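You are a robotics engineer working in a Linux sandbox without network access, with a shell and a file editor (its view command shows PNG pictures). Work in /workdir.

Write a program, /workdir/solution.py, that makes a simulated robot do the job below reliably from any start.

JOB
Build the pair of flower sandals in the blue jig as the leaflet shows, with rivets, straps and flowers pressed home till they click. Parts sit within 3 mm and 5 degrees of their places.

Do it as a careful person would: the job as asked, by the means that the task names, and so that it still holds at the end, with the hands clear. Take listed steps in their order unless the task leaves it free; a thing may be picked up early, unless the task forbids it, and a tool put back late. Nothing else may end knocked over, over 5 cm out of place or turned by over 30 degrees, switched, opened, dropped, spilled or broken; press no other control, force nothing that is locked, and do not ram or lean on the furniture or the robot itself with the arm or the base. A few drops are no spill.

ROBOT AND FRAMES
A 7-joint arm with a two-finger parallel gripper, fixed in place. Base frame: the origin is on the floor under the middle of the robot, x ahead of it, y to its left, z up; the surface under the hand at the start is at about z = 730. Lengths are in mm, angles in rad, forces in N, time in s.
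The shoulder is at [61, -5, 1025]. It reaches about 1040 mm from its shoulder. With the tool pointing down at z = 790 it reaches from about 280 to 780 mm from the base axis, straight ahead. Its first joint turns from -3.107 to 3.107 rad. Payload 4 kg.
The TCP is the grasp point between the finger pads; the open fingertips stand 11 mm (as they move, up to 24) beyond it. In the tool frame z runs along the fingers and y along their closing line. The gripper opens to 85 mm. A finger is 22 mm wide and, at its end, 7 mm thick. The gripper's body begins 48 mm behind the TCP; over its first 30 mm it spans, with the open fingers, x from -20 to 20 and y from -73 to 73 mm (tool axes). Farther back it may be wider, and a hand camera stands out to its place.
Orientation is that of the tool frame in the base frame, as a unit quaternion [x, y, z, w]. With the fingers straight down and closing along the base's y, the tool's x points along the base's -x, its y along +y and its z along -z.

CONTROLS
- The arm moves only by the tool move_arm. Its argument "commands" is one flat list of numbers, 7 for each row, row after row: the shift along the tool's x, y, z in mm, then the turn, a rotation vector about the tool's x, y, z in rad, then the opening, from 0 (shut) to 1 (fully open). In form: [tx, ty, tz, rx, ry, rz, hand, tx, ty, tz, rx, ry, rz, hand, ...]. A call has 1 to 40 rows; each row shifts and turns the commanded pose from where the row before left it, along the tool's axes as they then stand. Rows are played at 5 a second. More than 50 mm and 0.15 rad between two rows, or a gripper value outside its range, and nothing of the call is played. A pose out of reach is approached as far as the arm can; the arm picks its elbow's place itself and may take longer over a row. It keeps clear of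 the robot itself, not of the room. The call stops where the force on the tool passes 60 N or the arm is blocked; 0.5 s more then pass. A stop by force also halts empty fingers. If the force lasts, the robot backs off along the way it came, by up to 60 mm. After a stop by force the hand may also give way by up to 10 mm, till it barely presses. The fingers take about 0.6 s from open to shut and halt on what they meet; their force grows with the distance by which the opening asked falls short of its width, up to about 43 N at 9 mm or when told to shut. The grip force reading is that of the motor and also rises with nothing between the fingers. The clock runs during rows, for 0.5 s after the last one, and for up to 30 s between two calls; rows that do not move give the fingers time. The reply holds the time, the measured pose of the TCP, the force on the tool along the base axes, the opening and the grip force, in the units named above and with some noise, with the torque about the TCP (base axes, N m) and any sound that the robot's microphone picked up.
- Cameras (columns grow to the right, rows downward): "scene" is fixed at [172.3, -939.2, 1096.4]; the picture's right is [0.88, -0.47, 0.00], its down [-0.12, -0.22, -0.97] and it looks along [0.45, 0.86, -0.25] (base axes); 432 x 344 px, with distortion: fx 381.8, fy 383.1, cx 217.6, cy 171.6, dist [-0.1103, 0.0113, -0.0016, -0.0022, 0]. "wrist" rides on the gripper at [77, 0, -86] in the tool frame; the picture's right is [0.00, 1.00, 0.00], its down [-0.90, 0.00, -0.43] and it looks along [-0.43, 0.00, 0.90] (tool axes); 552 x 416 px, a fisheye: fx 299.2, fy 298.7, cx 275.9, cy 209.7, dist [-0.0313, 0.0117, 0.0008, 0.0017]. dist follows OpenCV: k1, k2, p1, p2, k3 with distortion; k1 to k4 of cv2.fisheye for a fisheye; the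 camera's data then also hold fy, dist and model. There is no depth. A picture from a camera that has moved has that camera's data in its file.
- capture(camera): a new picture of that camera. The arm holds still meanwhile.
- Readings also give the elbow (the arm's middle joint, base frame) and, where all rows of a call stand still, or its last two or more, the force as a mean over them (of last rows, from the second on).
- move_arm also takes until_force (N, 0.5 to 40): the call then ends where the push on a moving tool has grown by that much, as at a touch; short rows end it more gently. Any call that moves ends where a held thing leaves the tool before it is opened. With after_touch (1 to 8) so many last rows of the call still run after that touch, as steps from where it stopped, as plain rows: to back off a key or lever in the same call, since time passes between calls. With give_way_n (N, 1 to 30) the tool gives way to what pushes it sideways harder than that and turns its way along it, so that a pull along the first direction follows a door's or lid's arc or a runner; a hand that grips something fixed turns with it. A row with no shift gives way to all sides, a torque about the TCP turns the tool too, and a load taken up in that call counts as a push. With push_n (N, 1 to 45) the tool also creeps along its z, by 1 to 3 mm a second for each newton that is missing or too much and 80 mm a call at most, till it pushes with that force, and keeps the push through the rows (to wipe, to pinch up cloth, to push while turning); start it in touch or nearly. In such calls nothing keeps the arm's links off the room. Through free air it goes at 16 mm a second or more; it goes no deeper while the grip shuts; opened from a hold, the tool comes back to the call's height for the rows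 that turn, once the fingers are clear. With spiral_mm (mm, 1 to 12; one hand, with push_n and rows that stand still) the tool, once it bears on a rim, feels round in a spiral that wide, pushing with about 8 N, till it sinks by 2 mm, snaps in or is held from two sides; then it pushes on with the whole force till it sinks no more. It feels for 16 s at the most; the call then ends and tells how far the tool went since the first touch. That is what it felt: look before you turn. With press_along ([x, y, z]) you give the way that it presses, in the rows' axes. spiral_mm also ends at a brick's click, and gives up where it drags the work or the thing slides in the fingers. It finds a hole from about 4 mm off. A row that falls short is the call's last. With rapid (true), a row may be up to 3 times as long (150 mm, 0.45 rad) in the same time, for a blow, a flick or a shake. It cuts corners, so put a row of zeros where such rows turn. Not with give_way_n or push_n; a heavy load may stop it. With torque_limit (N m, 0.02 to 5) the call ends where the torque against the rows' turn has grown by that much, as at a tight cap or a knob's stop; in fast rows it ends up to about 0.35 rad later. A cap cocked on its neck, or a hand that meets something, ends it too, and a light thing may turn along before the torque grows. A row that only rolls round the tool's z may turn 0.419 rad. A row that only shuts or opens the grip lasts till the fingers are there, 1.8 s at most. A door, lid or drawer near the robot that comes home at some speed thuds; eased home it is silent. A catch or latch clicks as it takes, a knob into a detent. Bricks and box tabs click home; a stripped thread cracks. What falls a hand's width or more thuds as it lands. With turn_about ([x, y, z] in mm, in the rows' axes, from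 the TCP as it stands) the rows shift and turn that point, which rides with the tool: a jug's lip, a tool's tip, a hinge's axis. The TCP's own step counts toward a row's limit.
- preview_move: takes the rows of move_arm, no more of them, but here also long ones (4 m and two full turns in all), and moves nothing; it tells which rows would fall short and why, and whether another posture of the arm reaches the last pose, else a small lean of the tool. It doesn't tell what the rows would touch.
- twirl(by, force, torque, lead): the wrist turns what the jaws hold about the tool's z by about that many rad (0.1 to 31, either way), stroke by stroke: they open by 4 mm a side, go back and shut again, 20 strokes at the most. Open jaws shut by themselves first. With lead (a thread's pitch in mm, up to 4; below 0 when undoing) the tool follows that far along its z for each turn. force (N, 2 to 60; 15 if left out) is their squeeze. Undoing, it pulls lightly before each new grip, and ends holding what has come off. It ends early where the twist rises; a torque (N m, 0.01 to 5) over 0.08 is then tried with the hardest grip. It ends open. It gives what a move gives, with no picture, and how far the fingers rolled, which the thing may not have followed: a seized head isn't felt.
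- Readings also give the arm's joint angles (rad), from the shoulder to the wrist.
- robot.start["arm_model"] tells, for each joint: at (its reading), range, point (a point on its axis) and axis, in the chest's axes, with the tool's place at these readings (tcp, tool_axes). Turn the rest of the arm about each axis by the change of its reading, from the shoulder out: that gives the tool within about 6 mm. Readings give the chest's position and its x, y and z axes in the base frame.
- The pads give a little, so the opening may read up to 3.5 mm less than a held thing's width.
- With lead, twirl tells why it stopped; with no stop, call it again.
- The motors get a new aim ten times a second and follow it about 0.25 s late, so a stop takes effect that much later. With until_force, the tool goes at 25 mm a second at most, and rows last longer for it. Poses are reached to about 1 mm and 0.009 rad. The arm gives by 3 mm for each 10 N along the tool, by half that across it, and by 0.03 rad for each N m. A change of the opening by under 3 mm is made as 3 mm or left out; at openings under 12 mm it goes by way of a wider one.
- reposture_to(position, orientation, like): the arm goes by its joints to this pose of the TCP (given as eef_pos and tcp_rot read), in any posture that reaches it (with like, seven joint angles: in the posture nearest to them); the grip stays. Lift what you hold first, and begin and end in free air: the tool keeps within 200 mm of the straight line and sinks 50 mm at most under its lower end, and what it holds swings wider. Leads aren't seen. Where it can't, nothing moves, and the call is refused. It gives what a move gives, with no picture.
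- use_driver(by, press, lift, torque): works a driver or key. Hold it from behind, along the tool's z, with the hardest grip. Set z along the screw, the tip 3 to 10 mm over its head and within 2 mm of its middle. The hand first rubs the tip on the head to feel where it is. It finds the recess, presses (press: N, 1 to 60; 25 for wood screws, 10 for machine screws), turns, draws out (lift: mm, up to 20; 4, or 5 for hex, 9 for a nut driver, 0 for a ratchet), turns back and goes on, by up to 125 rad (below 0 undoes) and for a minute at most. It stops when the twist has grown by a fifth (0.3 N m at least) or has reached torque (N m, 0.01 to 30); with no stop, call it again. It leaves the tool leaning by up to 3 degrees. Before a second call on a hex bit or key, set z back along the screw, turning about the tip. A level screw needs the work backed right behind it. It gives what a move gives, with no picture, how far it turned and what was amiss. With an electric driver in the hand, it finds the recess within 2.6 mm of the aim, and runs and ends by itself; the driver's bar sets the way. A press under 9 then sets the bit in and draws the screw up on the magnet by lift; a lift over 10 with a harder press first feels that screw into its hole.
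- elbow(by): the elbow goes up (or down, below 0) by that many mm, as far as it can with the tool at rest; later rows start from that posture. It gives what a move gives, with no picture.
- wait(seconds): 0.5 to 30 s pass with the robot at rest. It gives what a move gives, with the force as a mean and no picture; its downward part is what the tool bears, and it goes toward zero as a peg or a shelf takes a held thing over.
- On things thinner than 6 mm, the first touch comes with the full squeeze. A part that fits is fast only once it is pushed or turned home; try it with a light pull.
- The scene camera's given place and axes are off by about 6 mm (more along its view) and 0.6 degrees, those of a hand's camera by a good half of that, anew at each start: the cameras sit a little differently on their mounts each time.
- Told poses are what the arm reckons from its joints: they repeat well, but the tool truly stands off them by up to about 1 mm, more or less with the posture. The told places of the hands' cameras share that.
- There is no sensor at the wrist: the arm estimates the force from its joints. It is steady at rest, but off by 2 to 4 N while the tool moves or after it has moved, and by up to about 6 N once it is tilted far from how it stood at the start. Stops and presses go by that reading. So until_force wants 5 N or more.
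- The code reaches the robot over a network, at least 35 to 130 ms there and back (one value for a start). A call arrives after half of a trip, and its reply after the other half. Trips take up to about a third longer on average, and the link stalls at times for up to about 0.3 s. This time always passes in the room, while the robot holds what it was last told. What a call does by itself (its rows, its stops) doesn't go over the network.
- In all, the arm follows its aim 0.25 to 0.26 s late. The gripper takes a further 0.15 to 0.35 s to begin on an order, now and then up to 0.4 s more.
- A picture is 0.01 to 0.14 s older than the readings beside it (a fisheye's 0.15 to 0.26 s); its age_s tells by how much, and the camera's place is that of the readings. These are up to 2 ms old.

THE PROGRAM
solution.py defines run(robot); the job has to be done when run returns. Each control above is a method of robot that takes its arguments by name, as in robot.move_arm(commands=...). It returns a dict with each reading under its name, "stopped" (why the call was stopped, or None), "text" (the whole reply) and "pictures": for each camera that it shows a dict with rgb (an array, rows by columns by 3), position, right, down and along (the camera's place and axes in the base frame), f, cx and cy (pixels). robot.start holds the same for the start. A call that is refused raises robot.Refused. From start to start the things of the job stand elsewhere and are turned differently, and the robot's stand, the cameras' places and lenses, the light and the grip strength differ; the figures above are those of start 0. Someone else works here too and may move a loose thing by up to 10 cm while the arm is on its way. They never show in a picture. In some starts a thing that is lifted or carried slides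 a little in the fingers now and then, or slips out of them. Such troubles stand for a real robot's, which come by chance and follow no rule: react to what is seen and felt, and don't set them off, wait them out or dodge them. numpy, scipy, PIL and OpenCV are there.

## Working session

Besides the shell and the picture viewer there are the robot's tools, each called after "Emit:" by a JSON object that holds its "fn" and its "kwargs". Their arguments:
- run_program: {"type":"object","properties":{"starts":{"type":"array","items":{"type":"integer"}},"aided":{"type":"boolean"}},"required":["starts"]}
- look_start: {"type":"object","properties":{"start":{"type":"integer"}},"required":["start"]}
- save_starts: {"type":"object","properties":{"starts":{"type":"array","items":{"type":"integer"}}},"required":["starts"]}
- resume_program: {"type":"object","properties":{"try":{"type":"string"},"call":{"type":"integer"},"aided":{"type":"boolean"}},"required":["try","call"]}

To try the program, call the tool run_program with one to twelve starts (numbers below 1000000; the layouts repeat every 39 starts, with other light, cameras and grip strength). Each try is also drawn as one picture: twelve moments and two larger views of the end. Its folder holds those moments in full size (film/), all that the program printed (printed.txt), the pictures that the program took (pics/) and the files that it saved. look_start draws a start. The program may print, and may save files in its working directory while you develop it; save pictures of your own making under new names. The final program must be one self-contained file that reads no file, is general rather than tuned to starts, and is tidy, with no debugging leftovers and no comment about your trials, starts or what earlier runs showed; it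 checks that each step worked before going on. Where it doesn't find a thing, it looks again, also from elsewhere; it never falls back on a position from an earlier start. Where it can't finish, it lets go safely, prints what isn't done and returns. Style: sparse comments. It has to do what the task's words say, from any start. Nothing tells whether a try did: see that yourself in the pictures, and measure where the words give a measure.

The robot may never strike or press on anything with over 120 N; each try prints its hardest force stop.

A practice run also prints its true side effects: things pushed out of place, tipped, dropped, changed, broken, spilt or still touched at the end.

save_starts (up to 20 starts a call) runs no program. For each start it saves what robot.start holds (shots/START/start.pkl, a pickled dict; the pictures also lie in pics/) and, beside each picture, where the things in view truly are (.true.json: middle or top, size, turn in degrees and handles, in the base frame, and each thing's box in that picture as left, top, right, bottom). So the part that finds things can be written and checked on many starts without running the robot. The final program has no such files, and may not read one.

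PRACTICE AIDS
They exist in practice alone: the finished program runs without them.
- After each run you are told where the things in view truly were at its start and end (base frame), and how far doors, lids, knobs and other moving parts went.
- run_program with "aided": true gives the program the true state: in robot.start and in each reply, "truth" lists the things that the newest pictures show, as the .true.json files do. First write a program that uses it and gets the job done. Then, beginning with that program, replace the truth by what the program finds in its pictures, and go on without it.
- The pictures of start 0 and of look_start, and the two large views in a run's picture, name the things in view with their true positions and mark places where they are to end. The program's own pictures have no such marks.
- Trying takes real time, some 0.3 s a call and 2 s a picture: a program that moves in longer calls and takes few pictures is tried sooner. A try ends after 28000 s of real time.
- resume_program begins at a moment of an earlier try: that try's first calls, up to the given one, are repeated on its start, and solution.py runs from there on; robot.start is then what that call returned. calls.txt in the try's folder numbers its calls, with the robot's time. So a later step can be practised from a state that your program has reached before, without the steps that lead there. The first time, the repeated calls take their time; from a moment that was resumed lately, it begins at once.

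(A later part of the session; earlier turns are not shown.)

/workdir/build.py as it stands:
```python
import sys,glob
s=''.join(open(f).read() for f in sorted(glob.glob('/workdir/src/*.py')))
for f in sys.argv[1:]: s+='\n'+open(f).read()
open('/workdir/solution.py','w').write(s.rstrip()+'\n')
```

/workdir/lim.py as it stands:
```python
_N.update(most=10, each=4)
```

```bash
cd /workdir && cat src/e_parts.py src/f_arm.py src/g_table.py
```

```text
# ---------------------------------------------------------------- the kit
# Part frames: x toward the toe, y to the left, z up, origin underneath. Side is +1 left, -1 right.

SOLE = np.array([
    (-62.9, 0.8), (-59.9, -11.1), (-50.4, -19.0), (-38.6, -22.6), (-26.3, -23.3), (-14.0, -21.2), (-1.8, -21.2),
    (9.8, -25.8), (21.4, -29.7), (33.8, -30.6), (46.0, -29.0), (57.9, -25.5), (67.2, -17.6), (69.8, -5.4),
    (66.0, 6.2), (57.3, 15.1), (47.3, 22.3), (36.3, 27.8), (24.2, 30.2), (11.9, 28.7), (-0.2, 26.1),
    (-12.4, 24.6), (-24.8, 24.5), (-37.1, 23.1), (-48.9, 19.6), (-59.0, 12.4)])
RIM = np.array([
    (-65.6, 35.1), (-52.5, 24.8), (-36.2, 21.0), (-19.7, 19.1), (-3.0, 17.2), (13.6, 14.9), (30.2, 14.1),
    (46.8, 16.1), (62.0, 23.2), (68.8, 38.0), (64.9, 54.1), (52.9, 65.8), (38.7, 74.7), (22.8, 79.2),
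    (6.1, 78.0), (-10.5, 75.8), (-27.1, 74.1), (-43.6, 71.5), (-59.1, 65.2), (-68.1, 51.6)])
POCKET = (-3.2, 46.8)
POST = 36.8
LAYER = 8.0
# x, y, half the distance between the two slots, their length
SLOTS = {'heel strap': (-32.9, 0.0, 17.2, 12.9), 'instep strap': (-3.0, 2.0, 17.2, 14.8),
         'toe strap': (30.9, -1.6, 22.9, 16.8)}
# The fixed things, from the middle of the jig's top.
JIG_TOP = 753.0
BOARD_Z, BENCH_Z = -14.0, -23.0
BOARD = (-256, 120, 442)
BLOCK = (-141.5, 370)
PEG = (-200.2, 55)
YELLOW, PINK = np.array([1, 0, -1]), np.array([1, -1, 0])


def sole_mesh(kind, side):
    solids, holes = [prism(mirrored(smooth(SOLE, 64), side), 0, LAYER)], []
    for x, top in ((-POST, 32), (POST, 28)):
        if kind == 'outsole':
            solids.append(lathe([(4, LAYER), (4, top - 1.5), (3, top)], (x, 0), 12))
        else:
            holes.append(circle(4.45, (x, 0), 12))
    if kind == 'footbed':
        holes += [rectangle(x, side * y + s * half, length, 4) for x, y, half, length in SLOTS.values() for s in (1, -1)]
    return Mesh(solids, 2.5, [ring(hole, LAYER) for hole in holes])


def midsole_face(side):
    """From close by, the yellow face inside its teal border is what stands out."""
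    outline = mirrored(smooth(SOLE, 64), side)
    face = [(outline - 1.85 * normals(outline))[::-1], circle(4.75, (-POST, 0), 16), circle(4.75, (POST, 0), 16)]
    return Mesh([prism(outline, 0, LAYER)], 2.0, [ring(loop, LAYER) for loop in face], YELLOW, only_marks=True)


def jig_mesh():
    solids = [prism(rectangle(0, 0, 173.7, 193.1), BOARD_Z, 0)]
    for side in (1, -1):
        inner = mirrored(smooth(RIM, 56), side)
        outer = inner + 2.7 * normals(inner)
        solids.append(([ring(outer, 0), ring(outer, 4.3), ring(inner, 4.3), ring(inner, 0)], False))
    return Mesh(solids, 3.0)


def band(path, low, high, order):
    n = 1.68 * normals(path, False)
    corners = [np.c_[path + s * n, edge] for s, edge in ((-1, low), (-1, high), (1, high), (1, low))]
    return np.stack(corners, 1)[..., order], True


def tabs(half, width, height):
    return [([ring(rectangle(0, s * half, width - 1.4, 2.4), 0), ring(rectangle(0, s * half, width, 3.36), 1.5),
              ring(rectangle(0, s * half, width, 3.36), height)], True) for s in (1, -1)]


def arch_mesh(profile, tab, widths, extra=(), tint=None):
    profile = np.array(profile)
    path = smooth(np.vstack([profile, profile[-2::-1] * (-1, 1)]), 23, False)
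    width = np.interp(path[:, 1], (8, path[:, 1].max()), widths)
    return Mesh([band(path, -width / 2, width / 2, [2, 0, 1]), *tabs(profile[0, 0], tab, 8), *extra], tint=tint)


def heel_mesh():
    profile = np.array([(6, 17.25), (-1, 17.25), (-7.9, 17.0), (-14.9, 15.2), (-21.9, 10.0), (-25.7, 0)])
    path = smooth(np.vstack([profile, profile[-2::-1] * (1, -1)]), 21, False)
    return Mesh([band(path, np.full(21, 26.0), np.full(21, 39.5), [0, 1, 2]), *tabs(17.25, 11.6, 26)])


def flower_mesh():
    star = circle(1, n=24) * np.tile([13.8, 11.7, 9.9, 11.7], 6)[:, None]
    hub, heart = prism(circle(4.5, n=12), 0, 3.5), lathe([(4.7, 9.3), (4.2, 10.8), (2, 12)], n=12)
    return Mesh([hub, prism(star, 3.5, 9.3), heart], 1.5, tint=YELLOW)


JIG = jig_mesh()
MESHES = {(kind, side): sole_mesh(kind, side) for kind in ('outsole', 'midsole', 'footbed') for side in (1, -1)}
MESHES.update({(kind, 0): mesh for kind, mesh in {
    'cushion': Mesh([prism(circle(14.5, n=28), 0, 4)], 2.5, [ring(circle(4.6, n=12), 4)], PINK),
    'rivet': Mesh([lathe([(4.2, 5), (4.2, 0), (7.7, 0), (7.7, 6.2), (5, 7.4), (2, 8)])], 1.5, tint=YELLOW),
    'heel strap': heel_mesh(),
    'instep strap': arch_mesh([(17.25, 8), (17.1, 15), (16, 26), (12.8, 36.9), (7.3, 43.3), (0, 44.6)], 14.1, (13.5, 16.3)),
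    'toe strap': arch_mesh([(22.9, 8), (22.5, 14), (20.3, 21.9), (15.2, 28.1), (7.9, 31), (0, 31.7)], 15.8, (15, 19),
                           [lathe([(2, 33.4), (2, 37.5)], n=8)], PINK),
    'flower': flower_mesh()}.items()})
CLOSE_UPS = {**MESHES, **{('midsole', side): midsole_face(side) for side in (1, -1)}}


@dataclasses.dataclass
class Kind:
    """What is known about a sort of part."""
    count: int
    patches: list           # where the pads may take it: x, half length, z low, z high
    entry: float            # the height over its seat at which it meets the work
    press: tuple            # the height and the opening of the fingertips that press it home
    short: float = 1.5      # the height over its seat at which it is let go
    rests: tuple = (0,)     # how it can lie: degrees tilted back about y
    turns: int = 1          # how many turns about z look alike; 0 if round
    squash: float = 0.0     # how much narrower it gets in the grip
    clicks: bool = True
    clasped: bool = False   # it has no top to press on, and is pushed home in the grip
    width: float = None


SOLE_PATCHES = [(-12, 6, 0, 8), (-28, 6, 0, 8), (27, 6, 0, 8)]
KINDS = {
    'outsole': Kind(1, SOLE_PATCHES, 4.3, (LAYER, 0), 3, squash=11, clicks=False),
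    'midsole': Kind(1, SOLE_PATCHES, 24, (LAYER, 0), squash=6, clicks=False),
    'footbed': Kind(1, SOLE_PATCHES, 16, (LAYER, 0), clicks=False),
    'cushion': Kind(2, [(0, 1, 0, 4)], 8, (4, 14), 1.8, turns=0, clicks=False, width=29),
    'rivet': Kind(4, [(0, 1, 0, 6.5)], 4, (8, 0), turns=0, width=15.9),
    'heel strap': Kind(2, [(0, 5.5, 6, 36)], 8, (21, 50), rests=(50,), clasped=True, width=38.6),
    'instep strap': Kind(2, [(0, 6.5, 0, 18)], 8, (46.3, 0), rests=(86, -86, 0), turns=2, width=37.6),
    'toe strap': Kind(2, [(0, 7, 0, 15)], 8, (37.5, 0), rests=(86, -86, 0), turns=2, width=49.1),
    'flower': Kind(2, [(0, 1, 3.5, 9.3)], 4.1, (12, 0), turns=6, width=24.8)}


def grounded(mesh, T):
    """The mesh turned as in T, with its middle over the origin and its lowest point at that level."""
    return shift(*-apply(T, mesh.centre)[:2], -apply(T, mesh.V)[:, 2].min()) @ T


class Part:
    def __init__(self, key, T, score=0.0, evidence=0.0):
        self.key, self.pose, self.score, self.evidence = key, T, score, evidence
        self.name, self.kind, self.mesh, self.close_up = key[0], KINDS[key[0]], MESHES[key], CLOSE_UPS[key]
        self.inspected = False

    @property
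    def centre(self):
        return apply(self.pose, self.mesh.centre)

    def turned(self, w):
        """Its pose after the turn w about its middle."""
        return shift(*self.centre) @ pose(R=rotation(w)) @ shift(*-self.centre) @ self.pose

    def to_rest(self):
        """The least turn that lays it in one of the ways that it can lie."""
        up = max((self.pose[:3, :3] @ turn(EY, rest)[:3, 2] for rest in self.kind.rests), key=lambda v: v[2])
        return unit(cross(up, EZ) + 1e-9 * EX) * np.arccos(np.clip(up[2], -1, 1))

    def misfit(self, seat):
        """How far it is from the seat: sideways and upward in mm, tilted and turned in degrees."""
        T, turns = inv(seat) @ self.pose, self.kind.turns
        turned = ((heading(T[:3, 0]) * turns + 180) % 360 - 180) / max(turns, 1)
        return np.hypot(T[0, 3], T[1, 3]), T[2, 3], tilt(T), abs(turned)

    def is_over(self, seat):
        aside, high, tilted, turned = self.misfit(seat)
        return aside < 3.2 and -4 < high < self.kind.entry + 2 and tilted < 9 and turned < 4.5
# ---------------------------------------------------------------- the arm

class Kinematics:
    def __init__(self, start):
        model = start['arm_model']
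        chest = pose(start['chest position'], np.array(start['chest axes'], float).T)
        self.at, self.limits = np.array(model['at']), np.array(model['range'])
        self.points = apply(chest, model['point'])
        self.axes = unit(np.array(model['axis']) @ chest[:3, :3].T)
        self.tool = chest @ pose(model['tcp'], Rotation.from_matrix(np.array(model['tool_axes']).T).as_matrix())
        self.upright, points, _ = self.forward(np.zeros(7))
        self.shoulder = np.r_[points[0, :2], points[1, 2]]
        self.upper, self.fore = points[3, 2] - points[1, 2], points[5, 2] - points[3, 2]
        self.hand = self.upright[2, 3] - points[5, 2]

    def forward(self, q):
        R, t, points, axes = np.eye(3), np.zeros(3), [], []
        for point, axis, angle in zip(self.points, self.axes, q - self.at):
            points.append(R @ point + t)
            axes.append(R @ axis)
            R = R @ rotation(axis * angle)
            t = points[-1] - R @ point
        return pose(t, R) @ self.tool, np.array(points), np.array(axes)

    def follow(self, T, q, margin=0.08):
        """The joints near q that reach T, or None."""
        for _ in range(25):
            now, points, axes = self.forward(q)
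            error = gap(now, T) / [300, 300, 300, 1, 1, 1]
            if np.linalg.norm(error) < 5e-4:
                return q
            J = np.vstack([cross(axes, now[:3, 3] - points).T / 300, axes.T])
            step = J.T @ np.linalg.solve(J @ J.T + 2e-4 * np.eye(6), error)
            q = np.clip(q + step * min(1, 0.4 / np.abs(step).max()), self.limits[:, 0] + margin, self.limits[:, 1] - margin)
        return None

    def postures(self, T):
        """For each of the poses T, an easy posture with the elbow up and its awkwardness (infinite: out of reach)."""
        w = T[:, :3, 3] - self.hand * T[:, :3, 2] - self.shoulder
        cosine = (np.sum(w * w, 1) - self.upper ** 2 - self.fore ** 2) / (2 * self.upper * self.fore)
        q3, q4 = np.broadcast_arrays(np.array([0, 0.4, -0.4, 0.8, -0.8])[:, None], np.arccos(np.clip(cosine, -1, 1)))
        x, y, z = self.fore * np.sin(q4) * np.cos(q3), -self.fore * np.sin(q4) * np.sin(q3), self.upper + self.fore * np.cos(q4)
        q2 = np.arccos(np.clip(w[:, 2] / np.hypot(x, z), -1, 1)) - np.arctan2(x, z)
        q1 = np.arctan2(w[:, 1], w[:, 0]) - np.arctan2(y, x * np.cos(q2) + z * np.sin(q2))
        arm = rotations(EZ, q1) @ rotations(EY, q2) @ rotations(-EZ, q3) @ rotations(EY, q4)
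        rest = arm.swapaxes(-1, -2) @ (T[:, :3, :3] @ self.upright[:3, :3].T)
        bend = np.arccos(np.clip(rest[..., 2, 2], -1, 1))
        q = np.concatenate([np.stack([q1, q2, q3, q4, -np.arctan2(s * rest[..., 1, 2], s * rest[..., 0, 2]), s * bend,
                                      -np.arctan2(s * rest[..., 2, 1], -s * rest[..., 2, 0])], -1) for s in (1, -1)])
        size = np.abs(q)
        cost = (size[..., 2] + 4 * np.maximum(0, 0.35 - size[..., 5]) + 4 * np.maximum(0, size[..., 5] - 1.7)
                + 20 * np.maximum(0, size[..., 6] - 2.45) ** 2 + 0.5 * np.maximum(0, size[..., 4] - 1.2)
                + 4 * np.maximum(0, 0.55 - q[..., 3]) + 5 * np.maximum(0, q[..., 3] - 2.2))
        cost[np.any(size > [2.2, 2.0, 1, 2.44, 1.9, 1.92, 2.95], -1) | (cosine > 0.972)] = np.inf
        best, rows = cost.argmin(0), np.arange(len(T))
        return q[best, rows], cost[best, rows]


class Arm:
    OPEN = 85.3

    def __init__(self, robot):
        self.robot = robot
        self.kin = Kinematics(robot.start)
        self.lens = Lens(robot.start)
        self.reading = robot.start
        self.aim = self.tool
        self.asked = self.opening
        self.snaps, self.slipped = 0, False

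    @property
    def tool(self):
        return pose(self.reading['eef_pos'], Rotation.from_quat(self.reading['tcp_rot']).as_matrix())

    @property
    def joints(self):
        return np.array(self.reading['joint angles'], float)

    @property
    def opening(self):
        return float(self.reading['gripper_width'])

    @property
    def force(self):
        return np.array(self.reading['force'], float)

    @property
    def squeeze(self):
        return float(self.reading['gripper_force'])

    def _play(self, poses, **options):
        rows, before = [], self.aim
        for T in poses:
            step = inv(before) @ T
            rows += [*step[:3, 3], *rotvec(step[:3, :3]), float(np.clip(self.asked / self.OPEN, 0, 1))]
            before = T
        self.reading = self.robot.move_arm(commands=[float(x) for x in rows], **options)
        text = self.reading['text']
        heard = ' '.join(line for line in text.splitlines() if line.startswith('heard'))
        self.snaps += heard.count('snap') - heard.count('pop')
        self.slipped |= 'left the tool' in text
        whole = not self.reading['stopped'] and 'out of reach' not in text
        self.aim = before if whole and 'push_n' not in options else self.tool
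        mm, degrees = apart(self.aim, self.tool)
        if (mm > 2 or degrees > 1.5) and np.linalg.norm(self.force) < 2.5:
            self.aim = self.tool
        return whole

    def run(self, targets, step=48.0, **options):
        """Straight lines through the targets. False if the arm stopped on the way."""
        poses, before = [], self.aim
        for T in targets:
            d = gap(before, T)
            n = int(np.ceil(max(np.linalg.norm(d[:3]) / step, np.linalg.norm(d[3:]) / 0.145, 1e-6)))
            poses += [nudge(before, d * (k + 1) / n) for k in range(n)]
            before = T
        return all(self._play(poses[k:k + 40], **options) for k in range(0, len(poses), 40))

    def rest(self, rows=2, **options):
        return self._play([self.aim] * rows, **options)

    def grip(self, opening):
        self.asked = opening
        self.rest(1)
        return self.opening

    def settle(self, T, within=0.35, tries=6):
        """Comes to T as closely as the joints' steps allow."""
        self.run([T], 15)
        for k in range(tries):
            d = gap(self.tool, T)
            if np.hypot(d[0], d[1]) < within + 0.03 * k and abs(d[2]) < 0.6:
                break
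            self.aim = nudge(self.aim, np.r_[-0.6 * d[:3], 0, 0, 0])
            self.run([T])

    def rise(self, height, step=25.0):
        return self.run([shift(z=height) @ self.aim], step)

    def reposture(self, T, q):
        try:
            self.reading = self.robot.reposture_to(
                position=T[:3, 3].tolist(), orientation=Rotation.from_matrix(T[:3, :3]).as_quat().tolist(), like=q.tolist())
        except self.robot.Refused:
            return False
        self.aim = self.tool
        return not self.reading['stopped']

    def look(self):
        self.rest(1)
        return View(self.robot.capture(camera='wrist')['pictures']['wrist'], self.lens, self.opening)


def hand_pose(p, yaw, pitch=0.0):
    """The tool pointing down at p with its camera toward yaw; pitch raises the camera."""
    return shift(*p) @ turn(EZ, yaw) @ turn(EY, -pitch) @ turn(EX, 180)


# ---------------------------------------------------------------- the bench

class Table:
    """The fixed things, the jig and the parts, and the heights that they make up."""
    LOW, HIGH = np.array([-480, -720]), np.array([320, 720])

    def __init__(self, jig):
        self.origin, self.jig = jig[:3, 3].copy(), jig
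        self.loose, self.fitted, self.mistakes = [], [], []
        self.board, self.bench = self.origin[2] + BOARD_Z, self.origin[2] + BENCH_Z
        x, y = np.meshgrid(*(np.arange(a, b) for a, b in zip(self.LOW, self.HIGH)), indexing='ij')
        z = np.where((x >= BOARD[0]) & (x <= BOARD[1] + 12) & (abs(y) <= BOARD[2]), BOARD_Z, BENCH_Z)
        self.ground = (z + self.origin[2]).astype(np.float32)
        z[(x >= BOARD[1] - 2) & (z == BOARD_Z)] += 16
        z[(abs(x - BLOCK[0]) < 5) & (abs(abs(y) - BLOCK[1]) < 9)] += 26
        z[np.hypot(x - PEG[0], abs(y) - PEG[1]) < 10.5] += 8
        z[np.hypot(x - PEG[0], abs(y) - PEG[1]) < 4] += 5
        z += np.clip((x - 148) * 3.5, 0, np.where(abs(y) < 380, 330, 70))
        z[y > 595], z[y < -590] = 500, 0
        self.fixed = (z + self.origin[2]).astype(np.float32)

    def cell(self, P):
        ij = np.clip(P[..., :2] - (self.origin[:2] + self.LOW - 0.5), 0, self.HIGH - self.LOW - 1).astype(np.int32)
        return ij[..., 0], ij[..., 1]

    def paint(self, heights, mesh, T):
        P = apply(T, mesh.surface)
        P = P[np.argsort(P[:, 2])]
        heights[self.cell(P)] = np.maximum(heights[self.cell(P)], P[:, 2])

    def heights(self, base, without=None):
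        heights = base.copy()
        self.paint(heights, JIG, self.jig)
        for part in self.loose + self.fitted:
            if part is not without:
                self.paint(heights, part.mesh, part.pose)
        return heights

    def even_under(self, P):
        levels = self.ground[self.cell(P[:, None] + 2 * np.vstack([np.eye(3)[:2], -np.eye(3)[:2]]))]
        return np.ptp(levels) < 1

    def lies_flat(self, part):
        return self.even_under(apply(part.pose, part.mesh.V)) and np.linalg.norm(part.to_rest()) < 0.12

    def screens(self, place, without=None):
        """The parts that may hide something at the place."""
        return [(p.mesh, p.pose) for p in self.loose + self.fitted
                if p is not without and np.linalg.norm(p.centre - place) < p.mesh.radius + 70]

    def move_jig(self, jig):
        for part in self.fitted:
            part.pose = jig @ inv(self.jig) @ part.pose
        self.jig = jig

    def missing(self, key):
        return sum(p.key == key for p in self.loose + self.fitted) < KINDS[key[0]].count

    def mistaken(self, part):
        return sum(p.key == part.key and np.linalg.norm(p.centre - part.centre) < 6 for p in self.mistakes) > 1


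@functools.cache
def hand_points():
    """Points on the hand as (place, share of the half width, share of the gap, share of the fingertip), fingers first."""
    def grid(xs, ys, zs):
        return list(itertools.product(xs, ys, zs))

    fingers, body = [], []
    for s in (1, -1):
        for out in (0, 1 / 3, 2 / 3, 1):
            fingers += [(x, s * 7.5 * out, z, s, s * out, 1) for x, _, z in
                        grid((-11, -5.5, 0, 5.5, 11), [0], [0]) + grid((-11, 11), [0], (-5, -11, -18, -25, -32, -39))]
        fingers += [(x, s * y, z, s, s, 1) for x, _, z in grid((-8, -3, 3, 8), [0], (-7, -14, -22, -32)) for y in [min(14, 9.5 - z / 4)]]
        fingers += [(x, s * y, z, s, s, 1) for x, y, z in grid((-14, -7, 0, 7, 14), (0, 7, 14, 21), [-42])]
        body += [(x, s * y, z, s, s, 1) for x, y, z in grid((-14, 0, 14), (0, 13, 27), [-54])]
        body += [(x, s * y, z, s / 2, s / 2, 0) for x, y, z in grid((-18, 0, 18), (0, 16, 32, 48), (-48, -62, -76))]
    fixed = [(*xy, z) for z in np.arange(-74, -330, -17) for xy in circle(43, n=16)]
    fixed += grid((55, 70, 85, 100), (-16, 0, 16), (-78, -98, -118)) + grid((55, 70, 86), np.linspace(-45, 45, 7), (-142, -160, -178, -196))
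    return np.array(fingers + body + [(*p, 0, 0, 0) for p in fixed], np.float32), len(fingers)


class Room:
    """Tests poses of the hand and of parts against the heights."""

    def __init__(self, table, without=None):
        self.table, self.heights = table, table.heights(table.fixed, without)
        self.near = cv2.dilate(self.heights, np.ones((3, 3), np.uint8))
        self.wide = cv2.dilate(self.heights, cv2.getStructuringElement(cv2.MORPH_ELLIPSE, (19, 19)))

    def hand(self, T, width, gap, roomy=False):
        """How high the hand clears things at each pose T, while it closes by gap a side to width."""
        table, n = hand_points()
        width = np.broadcast_to(width, len(T)).astype(np.float32)
        P = np.repeat(table[None, :, :3], len(T), 0)
        P[..., 1] += width[:, None] / 2 * table[:, 3] + gap * table[:, 4]
        P[..., 2] += fingertip(width)[:, None] * table[:, 5]
        P = P @ T[:, :3, :3].swapaxes(1, 2).astype(np.float32) + T[:, None, :3, 3].astype(np.float32)
        fingers = P[:, :n, 2] - (self.wide if roomy else self.near)[self.table.cell(P[:, :n])]
        return np.minimum(fingers.min(1), (P[:, n:, 2] - self.wide[self.table.cell(P[:, n:])]).min(1) - 4)

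    def part(self, mesh, T):
        """How high a part clears things at each pose T."""
        P = mesh.surface[::len(mesh.surface) // 400 + 1] @ T[..., :3, :3].swapaxes(-1, -2) + T[..., None, :3, 3]
        return np.min(P[..., 2] - self.wide[self.table.cell(P)], -1)

    def spots(self, radius, near, shoulder, count):
        """Bare places on the board, within easy reach."""
        table = self.table
        bare = cv2.distanceTransform((np.abs(self.heights - table.board) < 0.5).astype(np.uint8), cv2.DIST_L2, 5)[::5, ::5]
        xy = np.stack(np.meshgrid(*(np.arange(a, b, 5) for a, b in zip(table.LOW, table.HIGH)), indexing='ij'), -1) + table.origin[:2]
        reach = np.linalg.norm(xy - shoulder[:2], axis=2)
        merit = (np.minimum(bare - radius, 55) - 0.03 * np.linalg.norm(xy - near[:2], axis=2)
                 - 0.25 * np.maximum(np.abs(reach - 520) - 40, 0))
        merit[bare < 0.5 * radius + 12] = -np.inf
        found = []
        while len(found) < count and np.isfinite(merit.max()):
            found.append(xy[np.unravel_index(merit.argmax(), merit.shape)])
            merit[np.linalg.norm(xy - found[-1], axis=2) < 90] = -np.inf
        return found
```

```bash
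cd /workdir && cat src/h_see.py src/i_plan.py
```

```text
# ---------------------------------------------------------------- finding things

def find_jig(view, low, high, cell, yaws=(0,)):
    """The jig as one view shows it, or None."""
    relief = Relief([view], low, high, cell)
    matches = relief.matches(Template(JIG, np.eye(4), count=150), JIG_TOP, np.ones(relief.xy.shape[:2], bool), 0.15, 3, yaws)
    fits = [Fit(JIG, T, [view], [6, 6, 8, 0.015, 0.015, 0.03], (6, 5, 4, 3, 2, 1.5, 1.2, 1)) for _, T in matches]
    best = max(fits, key=lambda f: f.score, default=None)
    return best if best and best.score > 0.42 and best.share > 0.5 else None


def calibrate(lens, views, jig):
    """Finds the lens's error from views of the jig, whose height is known; returns the jig's pose."""
    place = jig[:3, 3]
    seen = [(v, f) for v in views if (f := find_jig(v, place[:2] - 125, place[:2] + 125, 2, [heading(jig[:3, 0])]))]
    if len(seen) < 4:
        return None
    x = np.r_[np.zeros(6), place, heading(jig[:3, 0])]
    for _ in range(3):
        terms = []
        for view, found in seen:
            doubt = 3 * np.linalg.inv(found.info + 1e-6 * np.eye(6)) + np.diag([0.3, 0.3, 0.3, 0.002, 0.002, 0.002]) ** 2
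            terms.append((view.tool @ lens.mount, inv(view.camera) @ found.pose, np.linalg.cholesky(np.linalg.inv(doubt)).T))

        def residuals(x):
            error, J = nudge(np.eye(4), x[:6]), shift(*x[6:9]) @ turn(EZ, x[9])
            misses = [root @ gap(J, told @ error @ local) for told, local, root in terms]
            return np.concatenate([*misses, x[:6] / [5, 5, 6, 0.006, 0.006, 0.006], [(x[8] - place[2]) / 0.1]])

        x = least_squares(residuals, x, loss='soft_l1', f_scale=2, x_scale='jac').x
        lens.error, jig = nudge(np.eye(4), x[:6]), shift(*x[6:9]) @ turn(EZ, x[9])
        seen = [(v, Fit(JIG, jig, [v], [2, 2, 2, 0.01, 0.01, 0.01], (3, 2, 1.2, 1))) for v, _ in seen]
    return jig if np.median([f.score for _, f in seen]) > 0.45 else None


def best_views(views, p, count=3):
    """The views that show the point p best."""
    around = p + 12 * np.vstack([np.eye(3)[:2], -np.eye(3)[:2]])
    merit = [v.shows(v.project(around)).mean() * unit(v.eye - p)[2] / np.linalg.norm(v.eye - p) for v in views]
    order = np.argsort(merit)[::-1][:count]
    return [views[k] for k in order if merit[k] > 0.4 * merit[order[0]]]


def colour_of(mesh, T, views):
    """The green and blue shares, against red, of the part's upper faces; glare only raises them."""
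    A, B, C = (apply(T, mesh.V[mesh.tris[:, k]]) for k in range(3))
    area, P = cross(B - A, C - A)[:, 2], (A + B + C) / 3
    total = np.cumsum(np.maximum(area, 0))
    P = P[np.searchsorted(total, (np.arange(40) + 0.5) / 40 * total[-1])]
    shares = []
    for view in views:
        uv = view.project(P)
        keep = view.shows(uv) & ~mesh.hides(apply(inv(T), view.eye), apply(inv(T), P))
        if keep.sum() > 8:
            rgb = view.sample(uv[keep]) + 1
            shares.append(np.median(rgb[:, 1:] / rgb[:, :1], axis=0))
    return np.min(shares, axis=0) if shares else np.full(2, np.nan)


def colour_fits(name, green, blue):
    yellow = green - blue
    if name in ('cushion', 'toe strap'):
        return green < 0.82 and yellow < 0.15
    if name in ('outsole', 'instep strap'):
        return green > 0.76 and blue > 0.52 and yellow < (0.25 if name == 'outsole' else 0.3)
    return green > 0.55 and yellow > {'rivet': 0.25, 'midsole': 0.2, 'heel strap': 0}.get(name, 0.1)


@functools.cache
def templates(key, thorough):
    """The part as it usually lies or, if thorough, in all other ways."""
    mesh, kind = MESHES[key], KINDS[key[0]]
    if not thorough:
        tilts = [(rest, 0) for rest in kind.rests if rest >= 0]
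        tilts += {'heel strap': [(0, 0)], 'flower': [(55, 0), (55, 30)]}.get(key[0], [])
    elif key[1]:
        tilts = [(14, spin) for spin in (0, 90, 180, 270)] + [(28, 90), (28, 270)]
    else:
        tilts = [(back, spin) for back in range(0, 181, 22) for spin in
                 np.linspace(0, 360 / (kind.turns or 360), int(14 * np.sin(np.radians(back)) / (kind.turns or 99)) + 1, endpoint=False)]
    return [Template(mesh, grounded(mesh, turn(EY, -back) @ turn(EZ, spin)), 360 if back else 360 / (kind.turns or 360),
                     100 if key[1] else 60) for back, spin in tilts]


def judge(key, T, views, spread, sigmas=(3, 2, 1.5, 1.2), screens=()):
    """The part fitted from T; its evidence is the length of outline found beyond what chance gives."""
    mesh = MESHES[key]
    fit = Fit(mesh, T, views, spread, sigmas, screens=screens)
    likely = fit.share > 0.35 and colour_fits(key[0], *colour_of(mesh, fit.pose, views))
    return Part(key, fit.pose, fit.score * likely, (fit.score - 0.35) * fit.length)


def refit(table, part, views):
    """The loose part as close views show it, or None if it isn't there."""
    screens = table.screens(part.centre, part)
    starts = [(part.pose, (3, 2, 1.5, 1.2, 1, 1)), (part.pose, (7, 5, 3, 2, 1.5, 1.2, 1, 1))]
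    if not table.lies_flat(part):
        starts += [(part.turned(0.17 * axis), (5, 4, 3, 2, 1.5, 1.2, 1, 1)) for axis in (EX, -EX, EY, -EY)]
    spread = [4, 4, 3, 0.15, 0.15, 0.15]
    seen = max((judge(part.key, T, views, spread, sigmas, screens) for T, sigmas in starts), key=lambda p: p.score)
    if table.lies_flat(seen):
        T = seen.turned(seen.to_rest())
        above = apply(T, part.mesh.V)[:, 2].min() - table.ground[table.cell(seen.centre)]
        rests = abs(above) < 3
        spread = [2, 2, 0.1 if rests else 2, 0.002, 0.002, 0.05]
        level = judge(part.key, shift(z=-0.6 * above * rests) @ T, views, spread, (2, 1.5, 1.2, 1), screens)
        seen = level if level.score > seen.score - (0.08 if rests else 0.03) else seen
    return seen if seen.score > 0.5 else None


def detect(table, views, low, high, keys, thorough):
    """The parts of the given kinds that the views show between two corners, apart from those already known."""
    low, high = np.maximum(low, table.origin[:2] + (-275, -580)), np.minimum(high, table.origin[:2] + (140, 580))
    if np.any(high - low < 10):
        return []
    relief = Relief(views, low - 70, high + 70)
    inside = np.all((relief.xy >= low) & (relief.xy <= high), axis=2)
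    taken = cv2.dilate(table.heights(table.ground), np.ones((3, 3), np.uint8))
    under = taken[table.cell(relief.xy)]
    on_board = np.abs(under - table.board) < 1
    floors = [(table.board, on_board), (table.board - 5, ndimage.minimum_filter(under, 9) < table.board - 1)]
    floors += [(z, np.abs(under - z - 1.5) < 3.6) for z in (table.board + LAYER, *(table.origin[2] + LAYER * np.arange(4)))]
    candidates = []
    for key in keys:
        kind = KINDS[key[0]]
        matches = [match for template in templates(key, thorough)
                   for floor, allowed in floors + [(table.board + 8, on_board)] * (key[0] == 'cushion')
                   for match in relief.matches(template, floor, allowed & inside, 0.4, 2 if thorough else 2 * kind.count + 2)]
        spread = [4, 4, 4, 0.2, 0.2, 0.2] if thorough else [4, 4, 3, 0.1, 0.1, 0.2] if kind.turns else [4, 4, 2, 0.03, 0.03, 0.01]
        for _, T in sorted(matches, key=lambda m: -m[0])[:40 if thorough else 6 * kind.count + 4]:
            candidates.append(judge(key, T, best_views(views, apply(T, MESHES[key].centre)), spread))
    found = []
    for part in sorted(candidates, key=lambda p: -p.evidence):
        P = apply(part.pose, part.mesh.surface)
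        least = 0.48 + 0.09 * (thorough and part.mesh.radius < 20)
        if part.score > least and np.mean(P[:, 2] < taken[table.cell(P)] - 3) < 0.2:
            found.append(part)
            for d in ((0, 0, 4), (2, 0, 4), (-2, 0, 4), (0, 2, 4), (0, -2, 4)):
                table.paint(taken, part.mesh, shift(*d) @ part.pose)
    return found


def take_stock(table, views, low, high, wanted=None):
    """Forgets the loose parts that the views show to be gone, and adds the missing ones that they show."""
    for part in list(table.loose):
        near = best_views(views, part.centre)
        if near and np.all((part.centre[:2] > low) & (part.centre[:2] < high)):
            fit = Fit(part.mesh, part.pose, near, [2, 2, 2, 0.05, 0.05, 0.05], (2, 1.5), screens=table.screens(part.centre, part))
            if fit.share > 0.6 and fit.score < 0.45:
                table.loose.remove(part)
    for thorough in (False, True):
        keys = [key for key in MESHES if table.missing(key) and (not thorough or key == wanted)]
        for part in detect(table, views, low, high, keys, thorough) if keys else []:
            if table.missing(part.key) and not table.mistaken(part):
                table.loose.insert(0 if part.key == wanted and part.score > 0.6 else len(table.loose), part)
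# ---------------------------------------------------------------- grasps and regrasps

WIDE_GAP, TIGHT_GAP = 8.0, 4.0


class Grasps:
    """The ways to hold a part: tool poses in its frame, with their widths and how poor each is."""

    def __init__(self, key):
        kind, points = KINDS[key[0]], MESHES[key].surface[::len(MESHES[key].surface) // 1500 + 1]
        spins = range(0, 360, 30) if kind.turns in (0, 6) else (0,)
        rows = []
        for (x, half, low, high), lean in itertools.product(kind.patches, range(-180, 180, 10 if kind.clicks and len(spins) == 1 else 15)):
            patch = box_points((x - half, x + half), (0, 0), (low, high), 9)[::-1]
            span = min(high - low, 14)
            for yaw, slide in itertools.product((0, 180), (0, -4, 4, -8, 8)):
                base = shift(x, 0, (low + high) / 2) @ turn(EY, lean) @ hand_pose((slide, 0, 0), yaw)
                on_pad, around = apply(inv(base), patch), apply(inv(base), points)
                for depth in np.arange(on_pad[:, 2].min() + 2.5, on_pad[:, 2].max() + 3, span / 6):
                    covered = np.mean((np.abs(on_pad[:, 0]) < 10.5) & (on_pad[:, 2] < depth) & (on_pad[:, 2] > depth - 36))
                    between = around[(np.abs(around[:, 0]) < 11) & (around[:, 2] < depth) & (around[:, 2] > depth - 38), 1]
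                    if covered * (high - low) < 2.4 or len(between) < 10:
                        continue
                    width = kind.width or np.ptp(between) + 0.4
                    offset = shift(0, 0 if kind.width else (between.max() + between.min()) / 2, depth - fingertip(width))
                    if width < 66 and not self.fouls(apply(inv(offset), around), width):
                        poor = 2.5 * max(0, 1 - covered * (high - low) / span) ** 2 + (slide / 10) ** 2 + 0.4 * (x != kind.patches[0][0])
                        rows += [(turn(EZ, spin) @ base @ offset, width, poor) for spin in spins]
        self.poses, self.widths, self.poor = (np.array(c) for c in zip(*rows))

    @staticmethod
    def fouls(P, width):
        x, y, z = np.abs(P[:, 0]), np.abs(P[:, 1]), P[:, 2]
        return np.any((z < -68) | ((z < -42) & (x < -13 - 0.9 * z)) | ((z < fingertip(width) - 40) & (x < 21) & (y > width / 2 - 7)))


grasps_of = functools.cache(Grasps)


@dataclasses.dataclass
class Move:
    """One pick and put. The target is the part's pose at the end: in the jig if final, else on the board."""
    grasp: np.ndarray
    width: float
    gap: float
    target: np.ndarray
    final: bool = False
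    rough: bool = False


def spans(Q, cells, shape):
    """The least and greatest y of the points between the pads, for each place of the fingertips on a 2 mm grid."""
    ends = []
    for sign in (-1, 1):
        most = np.full(shape, -999.0)
        np.maximum.at(most, tuple(cells.T), sign * Q[:, 1])
        ends.append(sign * np.maximum.accumulate(ndimage.maximum_filter1d(most, 11, axis=0), axis=1))
    return ends


def pinches(Q):
    """Where the pads can close on the points Q, given in the tool's axes: rows of x, y, depth, width and cost."""
    origin = Q[:, [0, 2]].min(0) - (16, 4)
    cells = ((Q[:, [0, 2]] - origin) / 2).astype(int)
    shape = cells.max(0) + (8, 3)
    x, depth = np.meshgrid(*(o + 2 * np.arange(n) + d for o, n, d in zip(origin, shape, (1, 2))), indexing='ij')
    whole, left, right = (spans(Q[m], cells[m], shape) for m in (slice(None), Q[:, 1] < 0, Q[:, 1] >= 0))
    rows = []
    for (low, high), allowed, extra in ((whole, True, 0), *((wall, right[0] - left[1] > 25, 0.5) for wall in (left, right))):
        width = high - low
        change = ndimage.maximum_filter(width, (5, 3)) - ndimage.minimum_filter(width, (5, 3))
        good = allowed & (width > 2.5) & (width < 72) & (change < 6) & (depth < origin[1] + 40)
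        cost = extra + change / 4 + np.maximum(width - 38, 0) / 15 + (x / 20) ** 2 + np.maximum(0, 3 - (depth - origin[1] - 4) / 7)
        rows.append(np.stack([x, (low + high) / 2, depth, width, cost], -1)[good])
    return np.vstack(rows)


class Planner:
    REGRASP = 4.0

    def __init__(self, kin, table, part, shunned=()):
        self.kin, self.part, self.room, self.shunned = kin, part, Room(table, part), shunned
        self.grasps = grasps_of(part.key)
        self.poor = self.grasps.poor.copy()
        for G in shunned:
            self.poor += 3 * (np.abs(self.grasps.poses[:, :3, :3] - G[:3, :3]).max((1, 2)) < 0.1) * (
                np.linalg.norm(self.grasps.poses[:, :3, 3] - G[:3, 3], axis=1) < 10)

    def effort(self, T, among, steepest=68, lift=30):
        """What each grasp costs with the part at T (infinite where it can't be had), and the gap that it leaves."""
        cost, gaps = np.full(len(self.poor), np.inf), np.full(len(self.poor), TIGHT_GAP)
        index = np.flatnonzero(among)
        tools = T @ self.grasps.poses[index]
        pitch, roll = np.degrees(np.arccos(np.clip(-tools[:, 2, 2], -1, 1))), np.abs(tools[:, 2, 1])
        keep = (pitch < steepest) & (roll < 0.36)
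        index, tools, extra = index[keep], tools[keep], ((pitch / 50) ** 3 + 8 * roll ** 2)[keep]
        if len(index):
            extra += np.maximum(self.kin.postures(tools)[1], self.kin.postures(shift(z=lift) @ tools)[1])
            keep = np.isfinite(extra)
            index, tools, extra = index[keep], tools[keep], extra[keep]
        for k in range(0, len(index), 300):
            i, t, e = index[k:k + 300], tools[k:k + 300], extra[k:k + 300]
            fits = self.room.hand(t, self.grasps.widths[i], TIGHT_GAP) > 0.7
            i, t, e = i[fits], t[fits], e[fits]
            roomy = self.room.hand(t, self.grasps.widths[i], WIDE_GAP + 1) > 0.7
            cost[i], gaps[i] = e + 0.8 * ~roomy, np.where(roomy, WIDE_GAP, TIGHT_GAP)
        return cost, gaps

    def into_jig(self, goal, among):
        """The cost of each grasp at the goal, and which of the goal's look-alike poses it takes."""
        kind = self.part.kind
        poses = [goal @ turn(EZ, a) for a in np.linspace(0, 360, kind.turns or 12, endpoint=False)]
        costs = []
        for T in poses:
            tools = T @ self.grasps.poses
            facing = tools[:, :3, 0] @ goal[:3, 0]
            cost = self.effort(shift(z=kind.short) @ T, among & ((facing > 0.4) | (len(poses) < 3)), 33)[0]
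            costs.append(cost + 12 * (1 + tools[:, 2, 2]) + 0.7 * (1 - facing))
        return np.min(costs, 0), [poses[k] for k in np.argmin(costs, 0)]

    def stages(self, count):
        mesh, table = self.part.mesh, self.room.table
        for xy in self.room.spots(mesh.radius, (self.part.centre + table.origin) / 2, self.kin.shoulder, count):
            for rest, yaw in itertools.product(self.part.kind.rests, range(0, 360, 30)):
                T = shift(*xy, table.board) @ turn(EZ, yaw) @ grounded(mesh, turn(EY, -rest))
                if self.room.part(mesh, T) > -0.5:
                    yield T

    def plan(self, goal, direct=True):
        """The first move of the cheapest way to the goal, or None."""
        everything = np.ones(len(self.poor), bool)
        here, gaps = self.effort(self.part.pose, everything)
        here += self.poor
        if not np.isfinite(here).any():
            return None
        last, goals = self.into_jig(goal, everything)
        k = np.argmin(here + last)
        best, move = (here + last)[k] if direct else np.inf, Move(self.grasps.poses[k], self.grasps.widths[k], gaps[k], goals[k], True)
        for count in (2, 6):
            if best < self.REGRASP + 1 or (count > 2 and np.isfinite(best)):
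                break
            stages = list(self.stages(count))
            if not stages:
                break
            there = np.array([self.effort(T, everything)[0] for T in stages])
            onward = last
            for _ in range(3):
                value = np.min(there + self.poor + onward, 1) + self.REGRASP
                onward = np.minimum(last, np.min(there + value[:, None], 0))
            total = here + there + value[:, None]
            s, k = np.unravel_index(total.argmin(), total.shape)
            if total[s, k] < best:
                best, move = total[s, k], Move(self.grasps.poses[k], self.grasps.widths[k], gaps[k], stages[s], False)
        return move if np.isfinite(best) else None

    def holds(self):
        """Ways to take the part however it lies, the best for each way of the hand: (cost, grasp, width)."""
        part = self.part
        P = apply(part.pose, part.mesh.surface[::len(part.mesh.surface) // 4000 + 1])
        found = []
        for yaw, pitch in itertools.product(range(0, 360, 10), (-30, -15, -6, 0, 6, 15, 25, 35, 45, 58)):
            base = hand_pose(part.centre, yaw, pitch)
            Q = apply(inv(base), P)
            rows = pinches(Q)
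            rows = rows[np.argsort(rows[:, 4])[:400]]
            if not len(rows):
                continue
            tools = np.array([base @ shift(x, y, depth - fingertip(width)) for x, y, depth, width, _ in rows])
            cost = rows[:, 4] + (pitch / 45) ** 2 + np.maximum(self.kin.postures(tools)[1], self.kin.postures(shift(z=30) @ tools)[1])
            index = np.flatnonzero(np.isfinite(cost))
            index = index[self.room.hand(tools[index], rows[index, 3], TIGHT_GAP) > 0.7]
            for k in sorted(index, key=cost.__getitem__)[:1]:
                G = inv(part.pose) @ tools[k]
                if not Grasps.fouls(apply(inv(tools[k]), P), max(rows[k, 3], 40)):
                    found.append((cost[k] + 2 * sum(apart(G, S)[1] < 25 for S in self.shunned), G, rows[k, 3]))
        return sorted(found, key=lambda hold: hold[0])[:30]

    def set_aside(self, holds):
        """The cheapest move onto the bare board with one of the holds, which leaves the part as level as may be."""
        part, table = self.part, self.room.table
        w, targets, costs = part.to_rest(), [], []
        for xy in self.room.spots(part.mesh.radius, (part.centre + table.origin) / 2, self.kin.shoulder, 3):
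            for share, yaw in itertools.product((1, 0.8, 0.6, 0.4, 0), range(0, 360, 30)):
                targets.append(shift(*xy, table.board) @ grounded(part.mesh, turn(EZ, yaw) @ part.turned(share * w)))
                costs.append(((1 - share) * np.linalg.norm(w) / 0.5) ** 2 - min(self.room.part(part.mesh, targets[-1]), 0))
        best, move = np.inf, None
        for cost, G, width in holds if targets else []:
            tools = np.array(targets) @ G
            drop = np.maximum(0, 0.7 - self.room.hand(tools, width, TIGHT_GAP))
            tools[:, 2, 3] += drop
            total = cost + np.array(costs) + drop / 4 + 3 * (1 + tools[:, 2, 2]) + self.kin.postures(tools)[1]
            k = total.argmin()
            if total[k] < best:
                best, move = total[k], Move(G, width, TIGHT_GAP, shift(z=drop[k]) @ targets[k], rough=True)
        return move

    def ease(self, P):
        """How handy a place is for a part made of the points P."""
        table = self.room.table
        reach = np.linalg.norm(P[:, :2].mean(0) - self.kin.shoulder[:2])
        return (min(self.free[table.cell(P)].min(), 20) / 8 + table.even_under(P)
                - max(0, reach - 600) / 40 - max(0, 380 - reach) / 30)

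    def free(self):
        """The distance to the nearest thing that stands on the bench."""
        return cv2.distanceTransform((self.room.heights - self.room.table.ground < 1).astype(np.uint8), cv2.DIST_L2, 5)

    def drag(self):
        """A pose of the shut fingertips on the part and a way to draw it to a handier place, or None."""
        part, table = self.part, self.room.table
        P = apply(part.pose, part.mesh.surface[::len(part.mesh.surface) // 600 + 1])
        sunk, near = np.min(P[:, 2] - table.ground[table.cell(P)]), self.free[table.cell(P)].min()
        ways = []
        for way in map(bearing, range(0, 360, 15)):
            if np.min(P[:, 2] - table.ground[table.cell(P + 8 * way)]) > sunk - 2.5:
                for length in range(10, 150, 10):
                    there = P + length * way
                    if self.free[table.cell(there)].min() < min(near, 5) or there[:, 0].mean() < table.origin[0] + BOARD[0] + 30:
                        break
                    ways.append((self.ease(there) - self.ease(P) - length / 150, length * way))
        top = apply(part.pose, part.mesh.V)
        points = (apply(part.pose, [(x, 0, LAYER) for x in (-54, -20, 0, 20, 56)]) if part.key[1]
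                  else [top[top[:, 2] > top[:, 2].max() - 1].mean(0)])
        tools, costs = map(np.array, zip(*[
            (hand_pose(p, yaw, pitch) @ shift(x, 0, -fingertip(0)), (pitch / 30) ** 2 + abs(x) / 10 + np.linalg.norm(p - part.centre) / 60)
            for p in points for yaw in range(0, 360, 10) for pitch in (-30, -15, -6, 0, 6, 15, 25, 35, 45, 55)
            for x in ((-8, 0, 8) if abs(pitch) < 10 else [11 * np.sign(pitch)])]))
        costs += self.kin.postures(shift(z=15) @ tools)[1]
        for gain, way in sorted(ways, key=lambda w: -w[0])[:40]:
            total = costs + self.kin.postures(shift(*way) @ tools)[1]
            for share in np.linspace(0, 1, 9):
                index = np.flatnonzero(np.isfinite(total))
                total[index[self.room.hand(shift(*share * way) @ tools[index], 0, 0) < 2]] = np.inf
            if gain > 0.2 and np.isfinite(total.min()):
                return tools[total.argmin()], way
        return None
```

```bash
cd /workdir && python3 build.py dbg.py lim.py && python3 -m py_compile solution.py && cp -r src src_v3
```

```text
(no output)
```

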